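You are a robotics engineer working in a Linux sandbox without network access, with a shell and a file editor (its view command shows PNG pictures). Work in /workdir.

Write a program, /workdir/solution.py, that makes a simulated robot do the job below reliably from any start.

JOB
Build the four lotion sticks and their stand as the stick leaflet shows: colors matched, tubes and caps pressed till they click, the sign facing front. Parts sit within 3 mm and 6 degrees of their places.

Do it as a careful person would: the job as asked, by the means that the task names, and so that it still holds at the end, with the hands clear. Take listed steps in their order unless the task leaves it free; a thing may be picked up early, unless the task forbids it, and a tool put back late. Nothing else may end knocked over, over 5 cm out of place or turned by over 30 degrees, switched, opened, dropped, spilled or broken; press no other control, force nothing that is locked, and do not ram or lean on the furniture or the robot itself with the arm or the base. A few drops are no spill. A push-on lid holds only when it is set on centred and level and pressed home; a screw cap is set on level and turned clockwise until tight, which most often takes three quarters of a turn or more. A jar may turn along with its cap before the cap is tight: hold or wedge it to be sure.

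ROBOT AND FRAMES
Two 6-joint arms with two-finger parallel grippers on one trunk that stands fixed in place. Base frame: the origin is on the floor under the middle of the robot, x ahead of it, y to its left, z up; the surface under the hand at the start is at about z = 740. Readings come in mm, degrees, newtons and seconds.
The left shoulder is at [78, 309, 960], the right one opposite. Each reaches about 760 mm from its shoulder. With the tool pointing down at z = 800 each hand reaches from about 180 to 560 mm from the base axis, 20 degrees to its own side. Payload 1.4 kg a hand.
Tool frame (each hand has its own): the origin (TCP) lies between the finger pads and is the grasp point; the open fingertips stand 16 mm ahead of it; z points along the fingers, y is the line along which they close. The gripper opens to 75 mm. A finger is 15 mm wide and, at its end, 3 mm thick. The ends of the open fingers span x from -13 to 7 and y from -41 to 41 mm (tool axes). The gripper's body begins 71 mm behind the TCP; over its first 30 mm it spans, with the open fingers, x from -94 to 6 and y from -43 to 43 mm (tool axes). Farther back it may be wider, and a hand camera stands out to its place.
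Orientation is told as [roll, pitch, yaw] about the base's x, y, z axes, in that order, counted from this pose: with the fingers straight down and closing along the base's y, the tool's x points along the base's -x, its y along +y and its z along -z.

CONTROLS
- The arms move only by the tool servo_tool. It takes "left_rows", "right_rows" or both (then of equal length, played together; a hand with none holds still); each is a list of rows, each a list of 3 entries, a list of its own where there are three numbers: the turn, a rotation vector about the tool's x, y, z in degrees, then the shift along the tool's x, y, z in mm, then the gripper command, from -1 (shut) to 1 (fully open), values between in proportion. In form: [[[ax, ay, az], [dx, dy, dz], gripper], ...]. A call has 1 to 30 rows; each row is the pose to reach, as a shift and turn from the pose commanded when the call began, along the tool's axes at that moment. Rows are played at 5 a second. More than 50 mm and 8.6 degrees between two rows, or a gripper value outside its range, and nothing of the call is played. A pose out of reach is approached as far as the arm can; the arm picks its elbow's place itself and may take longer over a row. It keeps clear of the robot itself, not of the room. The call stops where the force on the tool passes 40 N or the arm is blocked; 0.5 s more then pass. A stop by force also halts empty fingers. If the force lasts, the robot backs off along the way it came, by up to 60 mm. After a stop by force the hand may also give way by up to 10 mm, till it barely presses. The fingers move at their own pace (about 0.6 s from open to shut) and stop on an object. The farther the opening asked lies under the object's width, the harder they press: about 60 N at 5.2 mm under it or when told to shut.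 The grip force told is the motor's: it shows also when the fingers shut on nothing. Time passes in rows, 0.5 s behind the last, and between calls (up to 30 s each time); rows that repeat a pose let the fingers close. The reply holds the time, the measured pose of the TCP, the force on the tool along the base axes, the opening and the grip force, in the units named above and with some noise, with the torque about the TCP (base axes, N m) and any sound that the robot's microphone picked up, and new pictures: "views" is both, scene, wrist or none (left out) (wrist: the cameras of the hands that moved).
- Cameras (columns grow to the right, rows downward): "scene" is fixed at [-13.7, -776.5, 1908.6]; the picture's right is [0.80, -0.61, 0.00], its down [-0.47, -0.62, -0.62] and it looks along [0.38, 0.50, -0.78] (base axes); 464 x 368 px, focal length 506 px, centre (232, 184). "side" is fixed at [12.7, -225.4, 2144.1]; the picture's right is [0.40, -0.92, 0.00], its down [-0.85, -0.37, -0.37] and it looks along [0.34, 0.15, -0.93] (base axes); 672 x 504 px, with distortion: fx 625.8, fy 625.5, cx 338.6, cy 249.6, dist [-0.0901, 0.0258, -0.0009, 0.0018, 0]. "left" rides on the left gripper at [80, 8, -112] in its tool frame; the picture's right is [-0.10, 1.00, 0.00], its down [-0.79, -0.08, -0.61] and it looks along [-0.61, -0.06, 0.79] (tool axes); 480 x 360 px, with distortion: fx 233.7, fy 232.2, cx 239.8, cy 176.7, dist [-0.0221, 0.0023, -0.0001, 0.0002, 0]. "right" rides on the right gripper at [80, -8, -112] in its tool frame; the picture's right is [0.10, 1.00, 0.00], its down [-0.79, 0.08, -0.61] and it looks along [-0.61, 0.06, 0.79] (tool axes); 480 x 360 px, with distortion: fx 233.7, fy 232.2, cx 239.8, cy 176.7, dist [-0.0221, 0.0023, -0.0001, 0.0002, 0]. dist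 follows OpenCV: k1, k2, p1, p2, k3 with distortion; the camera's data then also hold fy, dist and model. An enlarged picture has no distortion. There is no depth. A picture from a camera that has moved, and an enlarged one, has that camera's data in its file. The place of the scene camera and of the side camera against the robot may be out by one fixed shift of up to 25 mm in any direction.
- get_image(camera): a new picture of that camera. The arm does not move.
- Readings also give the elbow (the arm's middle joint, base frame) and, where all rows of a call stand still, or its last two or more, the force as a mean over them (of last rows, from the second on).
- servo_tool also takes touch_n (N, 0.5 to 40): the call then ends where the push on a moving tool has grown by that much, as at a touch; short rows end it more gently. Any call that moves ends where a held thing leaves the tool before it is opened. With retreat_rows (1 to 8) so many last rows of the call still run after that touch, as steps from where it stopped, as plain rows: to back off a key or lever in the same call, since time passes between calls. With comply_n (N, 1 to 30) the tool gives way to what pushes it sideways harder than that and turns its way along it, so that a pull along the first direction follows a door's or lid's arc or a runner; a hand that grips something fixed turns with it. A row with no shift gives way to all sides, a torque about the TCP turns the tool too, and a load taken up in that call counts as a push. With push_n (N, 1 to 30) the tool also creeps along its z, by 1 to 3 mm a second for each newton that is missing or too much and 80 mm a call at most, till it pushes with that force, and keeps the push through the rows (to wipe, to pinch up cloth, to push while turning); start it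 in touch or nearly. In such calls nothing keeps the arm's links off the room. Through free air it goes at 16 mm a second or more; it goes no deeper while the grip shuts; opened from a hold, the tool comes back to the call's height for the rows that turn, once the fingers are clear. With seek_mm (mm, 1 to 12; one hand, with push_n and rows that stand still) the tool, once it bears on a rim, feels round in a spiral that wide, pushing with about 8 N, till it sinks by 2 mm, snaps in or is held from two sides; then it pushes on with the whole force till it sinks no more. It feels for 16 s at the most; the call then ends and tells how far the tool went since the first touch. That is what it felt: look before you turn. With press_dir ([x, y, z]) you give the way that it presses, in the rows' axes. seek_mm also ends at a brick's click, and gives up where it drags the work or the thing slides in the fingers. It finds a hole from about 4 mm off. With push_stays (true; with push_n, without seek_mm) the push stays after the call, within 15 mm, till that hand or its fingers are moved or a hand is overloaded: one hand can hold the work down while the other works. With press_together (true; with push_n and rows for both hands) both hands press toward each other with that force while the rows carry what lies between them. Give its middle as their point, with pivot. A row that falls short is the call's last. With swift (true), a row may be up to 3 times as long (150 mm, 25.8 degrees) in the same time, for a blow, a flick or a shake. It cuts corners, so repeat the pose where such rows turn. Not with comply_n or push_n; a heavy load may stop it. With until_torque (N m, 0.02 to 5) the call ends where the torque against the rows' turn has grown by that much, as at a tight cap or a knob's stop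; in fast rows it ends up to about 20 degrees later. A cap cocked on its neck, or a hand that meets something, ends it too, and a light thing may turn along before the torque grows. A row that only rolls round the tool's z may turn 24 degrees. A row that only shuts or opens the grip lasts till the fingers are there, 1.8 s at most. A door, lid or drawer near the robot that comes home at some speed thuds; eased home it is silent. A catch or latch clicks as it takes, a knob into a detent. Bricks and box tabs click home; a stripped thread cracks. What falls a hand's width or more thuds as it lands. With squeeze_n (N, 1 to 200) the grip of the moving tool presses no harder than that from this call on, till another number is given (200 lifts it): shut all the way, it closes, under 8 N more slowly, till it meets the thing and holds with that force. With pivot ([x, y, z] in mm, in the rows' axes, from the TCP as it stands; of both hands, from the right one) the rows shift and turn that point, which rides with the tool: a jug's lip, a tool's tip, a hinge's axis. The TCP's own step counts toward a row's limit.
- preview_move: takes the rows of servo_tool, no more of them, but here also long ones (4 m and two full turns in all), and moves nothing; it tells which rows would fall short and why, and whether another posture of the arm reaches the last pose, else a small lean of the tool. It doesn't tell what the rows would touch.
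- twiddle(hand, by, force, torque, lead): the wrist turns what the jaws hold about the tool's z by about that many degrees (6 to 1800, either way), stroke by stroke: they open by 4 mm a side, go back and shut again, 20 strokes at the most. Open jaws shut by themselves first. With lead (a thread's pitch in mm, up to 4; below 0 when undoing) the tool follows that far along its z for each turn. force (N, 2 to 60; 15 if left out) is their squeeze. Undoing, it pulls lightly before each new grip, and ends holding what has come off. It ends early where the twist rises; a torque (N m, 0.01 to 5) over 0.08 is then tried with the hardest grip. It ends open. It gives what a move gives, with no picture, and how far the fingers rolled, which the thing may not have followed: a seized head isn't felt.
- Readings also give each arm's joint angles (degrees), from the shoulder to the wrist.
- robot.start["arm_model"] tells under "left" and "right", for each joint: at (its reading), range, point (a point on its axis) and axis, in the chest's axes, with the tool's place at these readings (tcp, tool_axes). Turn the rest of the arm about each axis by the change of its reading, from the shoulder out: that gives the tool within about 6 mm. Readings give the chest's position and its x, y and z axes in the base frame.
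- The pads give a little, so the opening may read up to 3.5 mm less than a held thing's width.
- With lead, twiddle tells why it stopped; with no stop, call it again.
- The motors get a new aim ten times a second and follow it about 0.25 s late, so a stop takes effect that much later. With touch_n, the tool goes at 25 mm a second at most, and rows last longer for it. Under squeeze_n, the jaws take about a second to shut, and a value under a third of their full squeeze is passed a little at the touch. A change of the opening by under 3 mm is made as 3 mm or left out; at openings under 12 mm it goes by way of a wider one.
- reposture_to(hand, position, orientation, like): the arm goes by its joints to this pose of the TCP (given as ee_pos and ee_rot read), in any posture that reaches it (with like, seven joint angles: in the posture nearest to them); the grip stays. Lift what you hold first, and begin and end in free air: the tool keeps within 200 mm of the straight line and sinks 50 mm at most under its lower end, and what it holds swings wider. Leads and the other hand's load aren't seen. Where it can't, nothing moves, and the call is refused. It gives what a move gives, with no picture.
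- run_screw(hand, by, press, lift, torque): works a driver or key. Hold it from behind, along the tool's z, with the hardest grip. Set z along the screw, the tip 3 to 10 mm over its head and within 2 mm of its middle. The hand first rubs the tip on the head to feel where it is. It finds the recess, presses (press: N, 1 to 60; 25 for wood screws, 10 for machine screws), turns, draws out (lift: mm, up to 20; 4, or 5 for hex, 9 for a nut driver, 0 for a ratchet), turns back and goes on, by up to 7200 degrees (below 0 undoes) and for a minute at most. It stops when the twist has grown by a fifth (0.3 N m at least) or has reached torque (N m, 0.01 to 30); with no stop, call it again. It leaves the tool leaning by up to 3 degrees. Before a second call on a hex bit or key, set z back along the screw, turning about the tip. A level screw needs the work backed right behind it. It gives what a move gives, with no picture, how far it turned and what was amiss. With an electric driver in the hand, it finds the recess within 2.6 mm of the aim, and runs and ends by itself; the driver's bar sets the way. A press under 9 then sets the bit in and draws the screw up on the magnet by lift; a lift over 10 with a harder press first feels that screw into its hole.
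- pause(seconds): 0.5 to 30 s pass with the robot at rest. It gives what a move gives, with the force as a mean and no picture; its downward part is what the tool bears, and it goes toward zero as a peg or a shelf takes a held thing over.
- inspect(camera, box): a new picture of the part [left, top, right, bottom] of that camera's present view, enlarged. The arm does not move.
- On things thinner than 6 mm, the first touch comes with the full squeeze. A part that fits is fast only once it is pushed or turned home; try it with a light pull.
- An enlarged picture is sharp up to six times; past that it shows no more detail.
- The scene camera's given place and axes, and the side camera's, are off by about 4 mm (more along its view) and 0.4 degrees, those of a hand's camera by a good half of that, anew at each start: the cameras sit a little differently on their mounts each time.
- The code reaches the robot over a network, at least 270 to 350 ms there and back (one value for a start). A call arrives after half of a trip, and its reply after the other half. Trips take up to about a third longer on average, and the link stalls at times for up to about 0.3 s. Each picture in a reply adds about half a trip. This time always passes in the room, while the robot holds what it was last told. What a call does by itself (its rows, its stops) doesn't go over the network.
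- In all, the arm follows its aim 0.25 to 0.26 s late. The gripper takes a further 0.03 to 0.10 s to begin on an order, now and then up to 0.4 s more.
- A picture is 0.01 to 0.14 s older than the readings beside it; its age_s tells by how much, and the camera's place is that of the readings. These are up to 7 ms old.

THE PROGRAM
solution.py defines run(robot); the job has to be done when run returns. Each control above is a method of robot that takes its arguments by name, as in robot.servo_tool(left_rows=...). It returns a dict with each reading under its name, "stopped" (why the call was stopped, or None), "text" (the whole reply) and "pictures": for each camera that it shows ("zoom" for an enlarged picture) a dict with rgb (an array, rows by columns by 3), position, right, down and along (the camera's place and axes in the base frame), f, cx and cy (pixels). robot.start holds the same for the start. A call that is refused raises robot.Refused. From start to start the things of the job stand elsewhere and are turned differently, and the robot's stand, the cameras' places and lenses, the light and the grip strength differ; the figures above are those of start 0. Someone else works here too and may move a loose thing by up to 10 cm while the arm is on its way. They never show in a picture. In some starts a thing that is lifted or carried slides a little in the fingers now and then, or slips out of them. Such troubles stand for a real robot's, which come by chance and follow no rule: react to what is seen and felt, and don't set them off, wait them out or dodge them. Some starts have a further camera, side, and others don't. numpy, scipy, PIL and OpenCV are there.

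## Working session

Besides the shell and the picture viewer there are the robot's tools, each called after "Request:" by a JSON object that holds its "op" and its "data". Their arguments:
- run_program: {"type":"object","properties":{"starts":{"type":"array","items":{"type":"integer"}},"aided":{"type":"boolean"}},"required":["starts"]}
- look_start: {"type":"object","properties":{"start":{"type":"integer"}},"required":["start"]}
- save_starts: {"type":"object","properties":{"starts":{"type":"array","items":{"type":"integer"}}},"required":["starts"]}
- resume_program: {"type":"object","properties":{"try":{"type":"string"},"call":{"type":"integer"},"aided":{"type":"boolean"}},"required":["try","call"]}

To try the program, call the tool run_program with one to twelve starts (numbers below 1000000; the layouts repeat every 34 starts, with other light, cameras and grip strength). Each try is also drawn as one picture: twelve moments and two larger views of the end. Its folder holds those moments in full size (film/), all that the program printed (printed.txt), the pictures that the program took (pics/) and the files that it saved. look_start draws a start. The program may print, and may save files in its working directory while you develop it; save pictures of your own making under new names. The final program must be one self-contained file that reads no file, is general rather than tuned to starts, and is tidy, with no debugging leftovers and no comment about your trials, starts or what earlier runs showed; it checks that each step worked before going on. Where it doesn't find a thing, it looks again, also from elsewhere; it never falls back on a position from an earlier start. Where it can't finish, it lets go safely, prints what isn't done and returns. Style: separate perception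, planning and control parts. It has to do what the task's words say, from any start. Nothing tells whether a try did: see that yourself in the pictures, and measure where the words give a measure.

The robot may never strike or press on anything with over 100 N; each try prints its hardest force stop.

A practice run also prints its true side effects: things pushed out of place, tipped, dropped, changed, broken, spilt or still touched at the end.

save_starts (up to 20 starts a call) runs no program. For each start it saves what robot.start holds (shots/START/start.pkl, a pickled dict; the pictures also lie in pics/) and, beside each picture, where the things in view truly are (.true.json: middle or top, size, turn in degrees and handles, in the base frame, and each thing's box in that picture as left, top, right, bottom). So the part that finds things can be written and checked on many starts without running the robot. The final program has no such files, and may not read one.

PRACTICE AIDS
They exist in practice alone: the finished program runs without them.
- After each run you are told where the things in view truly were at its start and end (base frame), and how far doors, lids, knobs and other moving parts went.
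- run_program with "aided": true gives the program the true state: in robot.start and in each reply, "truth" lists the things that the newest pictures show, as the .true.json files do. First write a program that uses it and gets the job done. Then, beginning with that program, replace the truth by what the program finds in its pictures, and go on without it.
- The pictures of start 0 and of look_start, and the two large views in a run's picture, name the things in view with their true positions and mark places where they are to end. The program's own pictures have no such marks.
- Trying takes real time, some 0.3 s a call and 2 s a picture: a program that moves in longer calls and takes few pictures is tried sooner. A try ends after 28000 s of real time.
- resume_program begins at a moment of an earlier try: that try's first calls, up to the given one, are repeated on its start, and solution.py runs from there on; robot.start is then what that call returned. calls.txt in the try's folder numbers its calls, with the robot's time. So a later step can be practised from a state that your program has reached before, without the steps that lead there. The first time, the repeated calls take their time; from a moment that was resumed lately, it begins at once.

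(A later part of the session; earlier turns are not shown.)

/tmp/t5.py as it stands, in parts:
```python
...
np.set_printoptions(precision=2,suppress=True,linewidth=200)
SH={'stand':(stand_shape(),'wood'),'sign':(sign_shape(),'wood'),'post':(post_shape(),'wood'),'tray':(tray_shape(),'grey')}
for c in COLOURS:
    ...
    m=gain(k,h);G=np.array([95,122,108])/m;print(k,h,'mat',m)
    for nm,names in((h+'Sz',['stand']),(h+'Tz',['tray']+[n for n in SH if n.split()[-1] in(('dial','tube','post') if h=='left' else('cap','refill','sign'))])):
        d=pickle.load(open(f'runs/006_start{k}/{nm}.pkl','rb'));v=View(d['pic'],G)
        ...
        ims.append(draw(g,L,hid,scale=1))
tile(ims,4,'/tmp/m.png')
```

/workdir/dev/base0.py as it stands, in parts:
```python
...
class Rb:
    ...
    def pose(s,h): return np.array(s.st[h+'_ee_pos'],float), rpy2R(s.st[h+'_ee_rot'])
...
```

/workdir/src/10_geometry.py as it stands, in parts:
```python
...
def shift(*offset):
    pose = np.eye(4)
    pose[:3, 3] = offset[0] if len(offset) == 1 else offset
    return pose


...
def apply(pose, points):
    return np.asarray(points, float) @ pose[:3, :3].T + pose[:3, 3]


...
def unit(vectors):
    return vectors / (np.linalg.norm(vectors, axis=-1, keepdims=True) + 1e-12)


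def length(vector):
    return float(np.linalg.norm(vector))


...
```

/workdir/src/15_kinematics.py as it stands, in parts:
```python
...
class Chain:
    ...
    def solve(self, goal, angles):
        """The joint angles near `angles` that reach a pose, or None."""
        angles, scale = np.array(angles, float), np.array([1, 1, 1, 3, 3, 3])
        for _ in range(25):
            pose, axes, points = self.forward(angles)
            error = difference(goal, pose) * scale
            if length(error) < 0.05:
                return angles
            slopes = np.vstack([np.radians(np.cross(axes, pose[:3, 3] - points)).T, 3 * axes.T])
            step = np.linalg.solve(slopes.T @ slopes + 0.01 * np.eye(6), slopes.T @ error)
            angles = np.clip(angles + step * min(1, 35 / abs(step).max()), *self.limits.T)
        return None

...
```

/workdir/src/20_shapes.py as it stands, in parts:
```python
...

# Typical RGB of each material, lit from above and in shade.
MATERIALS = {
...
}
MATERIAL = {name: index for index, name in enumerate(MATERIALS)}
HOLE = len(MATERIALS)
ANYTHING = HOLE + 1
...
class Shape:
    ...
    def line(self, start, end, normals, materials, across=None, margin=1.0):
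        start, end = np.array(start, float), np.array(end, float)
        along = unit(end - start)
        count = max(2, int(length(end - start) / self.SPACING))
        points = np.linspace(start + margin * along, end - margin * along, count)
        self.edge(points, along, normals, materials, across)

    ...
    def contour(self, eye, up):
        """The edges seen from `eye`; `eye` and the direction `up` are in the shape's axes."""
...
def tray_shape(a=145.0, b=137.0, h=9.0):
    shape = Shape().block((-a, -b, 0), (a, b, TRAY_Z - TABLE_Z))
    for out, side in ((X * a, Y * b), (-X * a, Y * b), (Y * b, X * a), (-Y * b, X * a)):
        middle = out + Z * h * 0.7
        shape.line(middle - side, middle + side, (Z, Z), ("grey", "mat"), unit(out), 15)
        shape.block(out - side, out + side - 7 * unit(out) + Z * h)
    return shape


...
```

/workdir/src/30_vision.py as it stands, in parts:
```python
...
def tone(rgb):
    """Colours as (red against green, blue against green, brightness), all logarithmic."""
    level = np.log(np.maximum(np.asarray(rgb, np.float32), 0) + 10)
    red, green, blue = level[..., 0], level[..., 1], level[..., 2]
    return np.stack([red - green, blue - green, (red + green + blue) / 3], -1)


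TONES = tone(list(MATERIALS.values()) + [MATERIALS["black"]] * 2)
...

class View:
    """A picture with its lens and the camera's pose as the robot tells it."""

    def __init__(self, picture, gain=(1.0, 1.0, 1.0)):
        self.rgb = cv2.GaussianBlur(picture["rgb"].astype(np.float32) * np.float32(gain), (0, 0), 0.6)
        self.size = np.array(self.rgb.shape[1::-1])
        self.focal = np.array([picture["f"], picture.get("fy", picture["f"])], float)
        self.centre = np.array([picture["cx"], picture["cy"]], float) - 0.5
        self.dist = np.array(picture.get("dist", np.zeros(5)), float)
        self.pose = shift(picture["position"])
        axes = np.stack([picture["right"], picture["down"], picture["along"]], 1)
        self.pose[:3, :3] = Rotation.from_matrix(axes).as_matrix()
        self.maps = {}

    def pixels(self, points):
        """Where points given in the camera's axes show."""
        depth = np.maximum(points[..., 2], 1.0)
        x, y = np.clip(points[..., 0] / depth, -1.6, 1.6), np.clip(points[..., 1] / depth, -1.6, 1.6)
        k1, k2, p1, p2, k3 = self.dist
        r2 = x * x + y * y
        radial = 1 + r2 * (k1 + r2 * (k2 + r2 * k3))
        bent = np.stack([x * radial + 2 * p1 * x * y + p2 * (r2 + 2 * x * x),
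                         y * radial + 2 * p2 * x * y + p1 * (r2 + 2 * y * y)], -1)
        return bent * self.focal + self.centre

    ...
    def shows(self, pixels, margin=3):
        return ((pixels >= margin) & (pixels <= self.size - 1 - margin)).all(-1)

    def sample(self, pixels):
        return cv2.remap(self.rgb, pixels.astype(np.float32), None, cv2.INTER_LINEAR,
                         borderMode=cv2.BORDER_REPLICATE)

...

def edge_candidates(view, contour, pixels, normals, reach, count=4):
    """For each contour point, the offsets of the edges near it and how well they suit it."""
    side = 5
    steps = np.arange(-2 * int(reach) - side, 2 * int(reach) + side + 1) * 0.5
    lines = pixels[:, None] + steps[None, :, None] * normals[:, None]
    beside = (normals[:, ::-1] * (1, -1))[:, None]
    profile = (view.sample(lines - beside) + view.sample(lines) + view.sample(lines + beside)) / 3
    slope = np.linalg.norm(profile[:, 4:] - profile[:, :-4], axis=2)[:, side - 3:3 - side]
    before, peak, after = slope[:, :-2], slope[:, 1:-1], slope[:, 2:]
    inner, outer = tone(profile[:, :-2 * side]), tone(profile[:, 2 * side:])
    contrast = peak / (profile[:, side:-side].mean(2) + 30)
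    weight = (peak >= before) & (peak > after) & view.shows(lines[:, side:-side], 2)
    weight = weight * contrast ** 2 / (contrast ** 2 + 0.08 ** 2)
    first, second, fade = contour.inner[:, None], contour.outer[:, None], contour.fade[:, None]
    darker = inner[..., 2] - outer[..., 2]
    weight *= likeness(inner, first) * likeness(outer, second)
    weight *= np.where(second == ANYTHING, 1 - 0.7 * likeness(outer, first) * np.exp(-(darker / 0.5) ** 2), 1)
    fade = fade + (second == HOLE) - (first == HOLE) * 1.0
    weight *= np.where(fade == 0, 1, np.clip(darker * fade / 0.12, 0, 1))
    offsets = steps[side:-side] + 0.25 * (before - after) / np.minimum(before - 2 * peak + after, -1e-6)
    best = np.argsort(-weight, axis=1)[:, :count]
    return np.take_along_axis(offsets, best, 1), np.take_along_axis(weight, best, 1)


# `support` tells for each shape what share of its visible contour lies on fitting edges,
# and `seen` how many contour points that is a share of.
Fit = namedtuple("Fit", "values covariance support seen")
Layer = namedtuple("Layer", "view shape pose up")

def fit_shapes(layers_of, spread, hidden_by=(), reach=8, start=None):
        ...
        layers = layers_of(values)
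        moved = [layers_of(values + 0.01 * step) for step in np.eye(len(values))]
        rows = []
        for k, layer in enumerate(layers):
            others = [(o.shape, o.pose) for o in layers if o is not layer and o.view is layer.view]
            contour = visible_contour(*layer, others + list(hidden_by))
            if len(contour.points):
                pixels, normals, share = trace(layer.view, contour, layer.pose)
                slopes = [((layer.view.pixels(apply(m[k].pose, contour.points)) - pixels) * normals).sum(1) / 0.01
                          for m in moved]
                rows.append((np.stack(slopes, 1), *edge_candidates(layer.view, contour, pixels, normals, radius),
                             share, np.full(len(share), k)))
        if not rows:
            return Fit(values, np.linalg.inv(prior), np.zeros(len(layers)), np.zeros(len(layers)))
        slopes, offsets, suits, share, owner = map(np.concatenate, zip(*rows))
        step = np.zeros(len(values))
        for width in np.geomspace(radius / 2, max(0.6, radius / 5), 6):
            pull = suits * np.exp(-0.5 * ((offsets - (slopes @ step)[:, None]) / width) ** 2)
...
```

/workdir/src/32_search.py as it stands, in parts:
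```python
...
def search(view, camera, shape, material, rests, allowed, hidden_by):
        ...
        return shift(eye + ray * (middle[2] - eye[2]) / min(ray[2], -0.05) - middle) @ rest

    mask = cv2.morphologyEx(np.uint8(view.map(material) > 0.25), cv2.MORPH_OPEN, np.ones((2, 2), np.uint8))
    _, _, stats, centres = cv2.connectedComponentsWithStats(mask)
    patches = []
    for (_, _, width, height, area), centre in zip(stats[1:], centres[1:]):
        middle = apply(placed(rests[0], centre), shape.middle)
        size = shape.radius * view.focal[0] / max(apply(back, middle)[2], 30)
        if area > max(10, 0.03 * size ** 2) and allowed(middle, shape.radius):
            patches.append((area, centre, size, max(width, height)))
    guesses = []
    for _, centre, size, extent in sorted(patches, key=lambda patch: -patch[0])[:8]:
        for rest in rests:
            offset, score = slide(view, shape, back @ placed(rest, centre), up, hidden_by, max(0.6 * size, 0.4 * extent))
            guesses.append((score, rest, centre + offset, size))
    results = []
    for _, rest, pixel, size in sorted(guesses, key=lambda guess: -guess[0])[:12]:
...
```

```bash
cd /workdir && python3 - <<'E'
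s=open('src/20_shapes.py').read()
i=s.index("# Typical RGB");j=s.index("MATERIAL = {")
s=s[:i]+'''# Typical RGB of each material, lit from above and in shade, and how much its gloss varies its colour.
MATERIALS = {
    "purple": ((140, 106, 195), (40, 35, 57), 0.35),
    "green": ((84, 150, 84), (30, 50, 33), 0.35),
    "orange": ((225, 135, 62), (64, 41, 21), 0.35),
    "blue": ((72, 132, 205), (24, 41, 59), 0.35),
    "pale purple": ((190, 176, 218), (77, 74, 92), 0.2),
    "pale green": ((180, 218, 162), (79, 98, 69), 0.2),
    "pale orange": ((221, 192, 136), (94, 80, 54), 0.2),
    "pale blue": ((161, 199, 219), (73, 95, 106), 0.2),
    "wood": ((175, 140, 90), (53, 48, 30), 0.25),
    "paper": ((205, 210, 195), (65, 69, 61), 0.2),
    "grey": ((170, 180, 178), (65, 71, 68), 0.2),
    "tray": ((157, 176, 178), (83, 92, 93), 0.2),
    "mat": ((115, 146, 130), (62, 80, 71), 0.2),
}
'''+s[j:]
s=s.replace('''        middle = out + Z * h * 0.7
        shape.line(middle - side, middle + side, (Z, Z), ("grey", "mat"), unit(out), 15)''','''        shape.line(out - side + Z * h, out + side + Z * h, (Z, Z), ("tray", ANYTHING), unit(out), 15)''')
open('src/20_shapes.py','w').write(s)
s=open('src/30_vision.py').read()
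i=s.index("TONES = ");j=s.index("class View")
s=s[:i]+'''TONES = tone([material[:2] for material in MATERIALS.values()])
GLOSS = np.array([material[2] for material in MATERIALS.values()], np.float32)
NEUTRAL = np.float32([-0.06, -0.02])
GLARE = tone((255, 255, 255))[2]


def likeness(tones, material):
    """How well colours suit a material, 0 to 1; the brightness counts for little."""
    known = np.minimum(material, HOLE - 1)
    lit, shaded, light = TONES[known, 0], TONES[known, 1], tones[..., 2]
    blend = np.clip((light - lit[..., 2]) / (shaded - lit)[..., 2], 0, 1)[..., None]
    glare = np.clip((light - GLARE) / 0.2 + 1, 0, 1)
    expected = ((lit + blend * (shaded - lit))[..., :2] - NEUTRAL) * (1 - glare[..., None])
    vivid = np.linalg.norm(expected, axis=-1)
    hue = (expected + 1e-4) / np.linalg.norm(expected + 1e-4, axis=-1, keepdims=True)
    off = tones[..., :2] - NEUTRAL - expected
    noise = 0.035 + 0.1 * glare + 0.05 * np.clip(4.0 - light, 0, 1)
    paler = (off * hue).sum(-1) / (noise + GLOSS[known] * vivid)
    other = (off[..., 0] * hue[..., 1] - off[..., 1] * hue[..., 0]) / (noise + 0.12 * vivid)
    odd = np.maximum(0, np.maximum(shaded[..., 2] - 0.5 - light, light - lit[..., 2] - 0.4)) / 0.25
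    return np.where(np.asarray(material) >= HOLE, 1, np.exp(-0.5 * (paler ** 2 + other ** 2 + odd ** 2)))


'''+s[j:]
i=s.index("class View");j=s.index("    def pixels")
s=s[:i]+'''class View:
    """A picture with its lens and the camera's pose as the robot tells it."""

    def __init__(self, picture, gain=(1.0, 1.0, 1.0)):
        balanced = np.minimum(picture["rgb"] * np.float32(gain) / min(gain), 255, dtype=np.float32)
        self.rgb = cv2.GaussianBlur(balanced, (0, 0), 0.6)
        self.size = np.array(self.rgb.shape[1::-1])
        self.focal = np.array([picture["f"], picture.get("fy", picture["f"])], float)
        self.centre = np.array([picture["cx"], picture["cy"]], float) - 0.5
        self.dist = np.array(picture.get("dist", np.zeros(5)), float)
        self.pose = shift(picture["position"])
        axes = np.stack([picture["right"], picture["down"], picture["along"]], 1)
        self.pose[:3, :3] = Rotation.from_matrix(axes).as_matrix()
        self.maps = {}

'''+s[j:]
i=s.index("def edge_candidates");j=s.index("# `support` tells")
s=s[:i]+'''def edge_candidates(view, contour, pixels, normals, reach, count=4):
    """For each contour point, the offsets of the edges near it and how well they suit it."""
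    side = 8
    steps = np.arange(-2 * int(reach) - side, 2 * int(reach) + side + 1) * 0.5
    lines = pixels[:, None] + steps[None, :, None] * normals[:, None]
    beside = (normals[:, ::-1] * (1, -1))[:, None]
    profile = (view.sample(lines - beside) + view.sample(lines) + view.sample(lines + beside)) / 3

    def moved(values, by):
        return values[:, side + by:values.shape[1] - side + by]

    before, peak, after = (np.linalg.norm(moved(profile, k + 2) - moved(profile, k - 2), axis=2) for k in (-1, 0, 1))
    contrast = peak / (moved(profile, 0).mean(2) + 30)
    weight = (peak >= before) & (peak > after) & view.shows(moved(lines, 0), 2)
    weight = weight * contrast ** 2 / (contrast ** 2 + 0.08 ** 2)
    tones, second = tone(profile), contour.outer[:, None]
    inner, outer = likeness(tones, contour.inner[:, None]), likeness(tones, second)
    darker = moved(tones[..., 2], -4) - moved(tones[..., 2], 4)
    weight *= np.maximum(moved(inner, -4), moved(inner, -8)) * np.maximum(moved(outer, 4), moved(outer, 8))
    weight *= np.where(second == ANYTHING, 1 - 0.7 * moved(inner, 6) * np.exp(-(darker / 0.4) ** 2), 1)
    fade = contour.fade[:, None] + (second == HOLE) - (contour.inner[:, None] == HOLE) * 1.0
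    weight *= np.where(fade == 0, 1, np.clip(darker * fade / 0.1, 0, 1))
    offsets = steps[side:-side] + 0.25 * (before - after) / np.minimum(before - 2 * peak + after, -1e-6)
    best = np.argsort(-weight, axis=1)[:, :count]
    return np.take_along_axis(offsets, best, 1), np.take_along_axis(weight, best, 1)


'''+s[j:]
s=s.replace('''                slopes = [((layer.view.pixels(apply(m[k].pose, contour.points)) - pixels) * normals).sum(1) / 0.01
                          for m in moved]''','''                slopes = [0 * share if np.array_equal(m[k].pose, layer.pose) else
                          ((layer.view.pixels(apply(m[k].pose, contour.points)) - pixels) * normals).sum(1) / 0.01
                          for m in moved]''')
open('src/30_vision.py','w').write(s)
s=open('src/32_search.py').read()
s=s.replace("area > max(10, 0.03 * size ** 2)","area > max(8, 0.008 * size ** 2)")
open('src/32_search.py','w').write(s)
s=open('src/15_kinematics.py').read()
s=s.replace("length(error) < 0.05","length(error) < 0.02")
open('src/15_kinematics.py','w').write(s)
E
sed -i "s/(tray_shape(),'grey')/(tray_shape(),'tray')/; s/(h+'Sz',\['stand'\]),(h+'Tz',\['tray'\]+/(h+'T',['tray']),(h+'Tz',/; s/tile(ims,4,/tile(ims[:8],4,/" /tmp/t5.py; python3 /tmp/t5.py | grep -v mat
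```

```text
   leftT 0.5s trat 0.95/0.82 d0
   leftTz 1.1s posp 0.96/0.92 d0 | purd 0.83/0.47 d23 | purt 0.70/0.27 d19 | gred 0.84/0.31 d12 | gret 0.66/0.29 d31 | orad 0.87/0.41 d30 | orat 0.60/0.28 d14 | blud 0.85/0.39 d18 | blut 0.71/0.27 d24
   rightT 0.7s trat 0.91/0.00 d0
   rightTz 2.9s sigs 0.63/0.49 d16 | purc 0.94/0.53 d10 | purr 0.90/0.13 d12 | grec 0.92/0.32 d10 | grer 0.86/0.00 d12 | orac 0.89/0.39 d9 | orar 0.90/0.29 d12 | bluc 0.92/0.19 d11 | blur 0.91/0.07 d13
   leftT 0.9s trat 0.92/0.77 d0
   leftTz 1.3s posp 0.96/0.90 d0 | purd 0.80/0.48 d7 | purt 0.70/0.28 d13 | gred 0.90/0.44 d15 | gret 0.65/0.53 d8 | orad 0.75/0.43 d3 | orat 0.69/0.25 d18 | blud 0.83/0.37 d11 | blut 0.65/0.26 d10
   rightT 0.9s trat 0.94/0.00 d0
   rightTz 2.9s sigs 0.65/0.50 d24 | purc 0.88/0.57 d14 | purr 0.92/0.41 d23 | grec 0.95/0.18 d19 | grer 0.88/0.72 d10 | orac 0.89/0.45 d15 | orar 0.89/0.40 d18 | bluc 0.98/0.53 d24 | blur 0.41/0.26 d232
   leftT 0.5s trat 0.93/0.00 d0
   leftTz 1.3s posp 0.99/0.00 d0 | purd 0.87/0.51 d14 | purt 0.68/0.30 d12 | gred 0.83/0.36 d5 | gret 0.63/0.29 d20 | orad 0.85/0.34 d20 | orat 0.63/0.29 d10 | blud 0.87/0.37 d9 | blut 0.65/0.30 d15
   rightT 0.5s trat 0.81/0.00 d0
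   rightTz 2.8s sigs 0.64/0.50 d25 | purc 0.95/0.23 d6 | purr 0.89/0.14 d24 | grec 0.91/0.60 d15 | grer 0.89/0.00 d16 | orac 0.88/0.30 d11 | orar 0.83/0.40 d20 | bluc 0.89/0.48 d20 | blur 0.89/0.20 d10
   leftT 0.7s trat 0.96/0.00 d0
   leftTz 1.1s purd 0.84/0.49 d19 | purt 0.67/0.28 d26 | gred 0.85/0.31 d26 | gret 0.63/0.29 d26 | orad 0.85/0.42 d20 | orat 0.58/0.00 d28 | blud 0.85/0.33 d22 | blut 0.66/0.00 d26
   rightT 1.0s trat 0.83/0.00 d0
   rightTz 2.8s sigs 0.62/0.48 d22 | purc 0.91/0.34 d17 | purr 0.92/0.35 d16 | grec 0.91/0.21 d16 | grer 0.89/0.35 d20 | orac 0.86/0.40 d16 | orar 0.90/0.36 d18 | bluc 0.95/0.45 d15 | blur 0.90/0.34 d22
```

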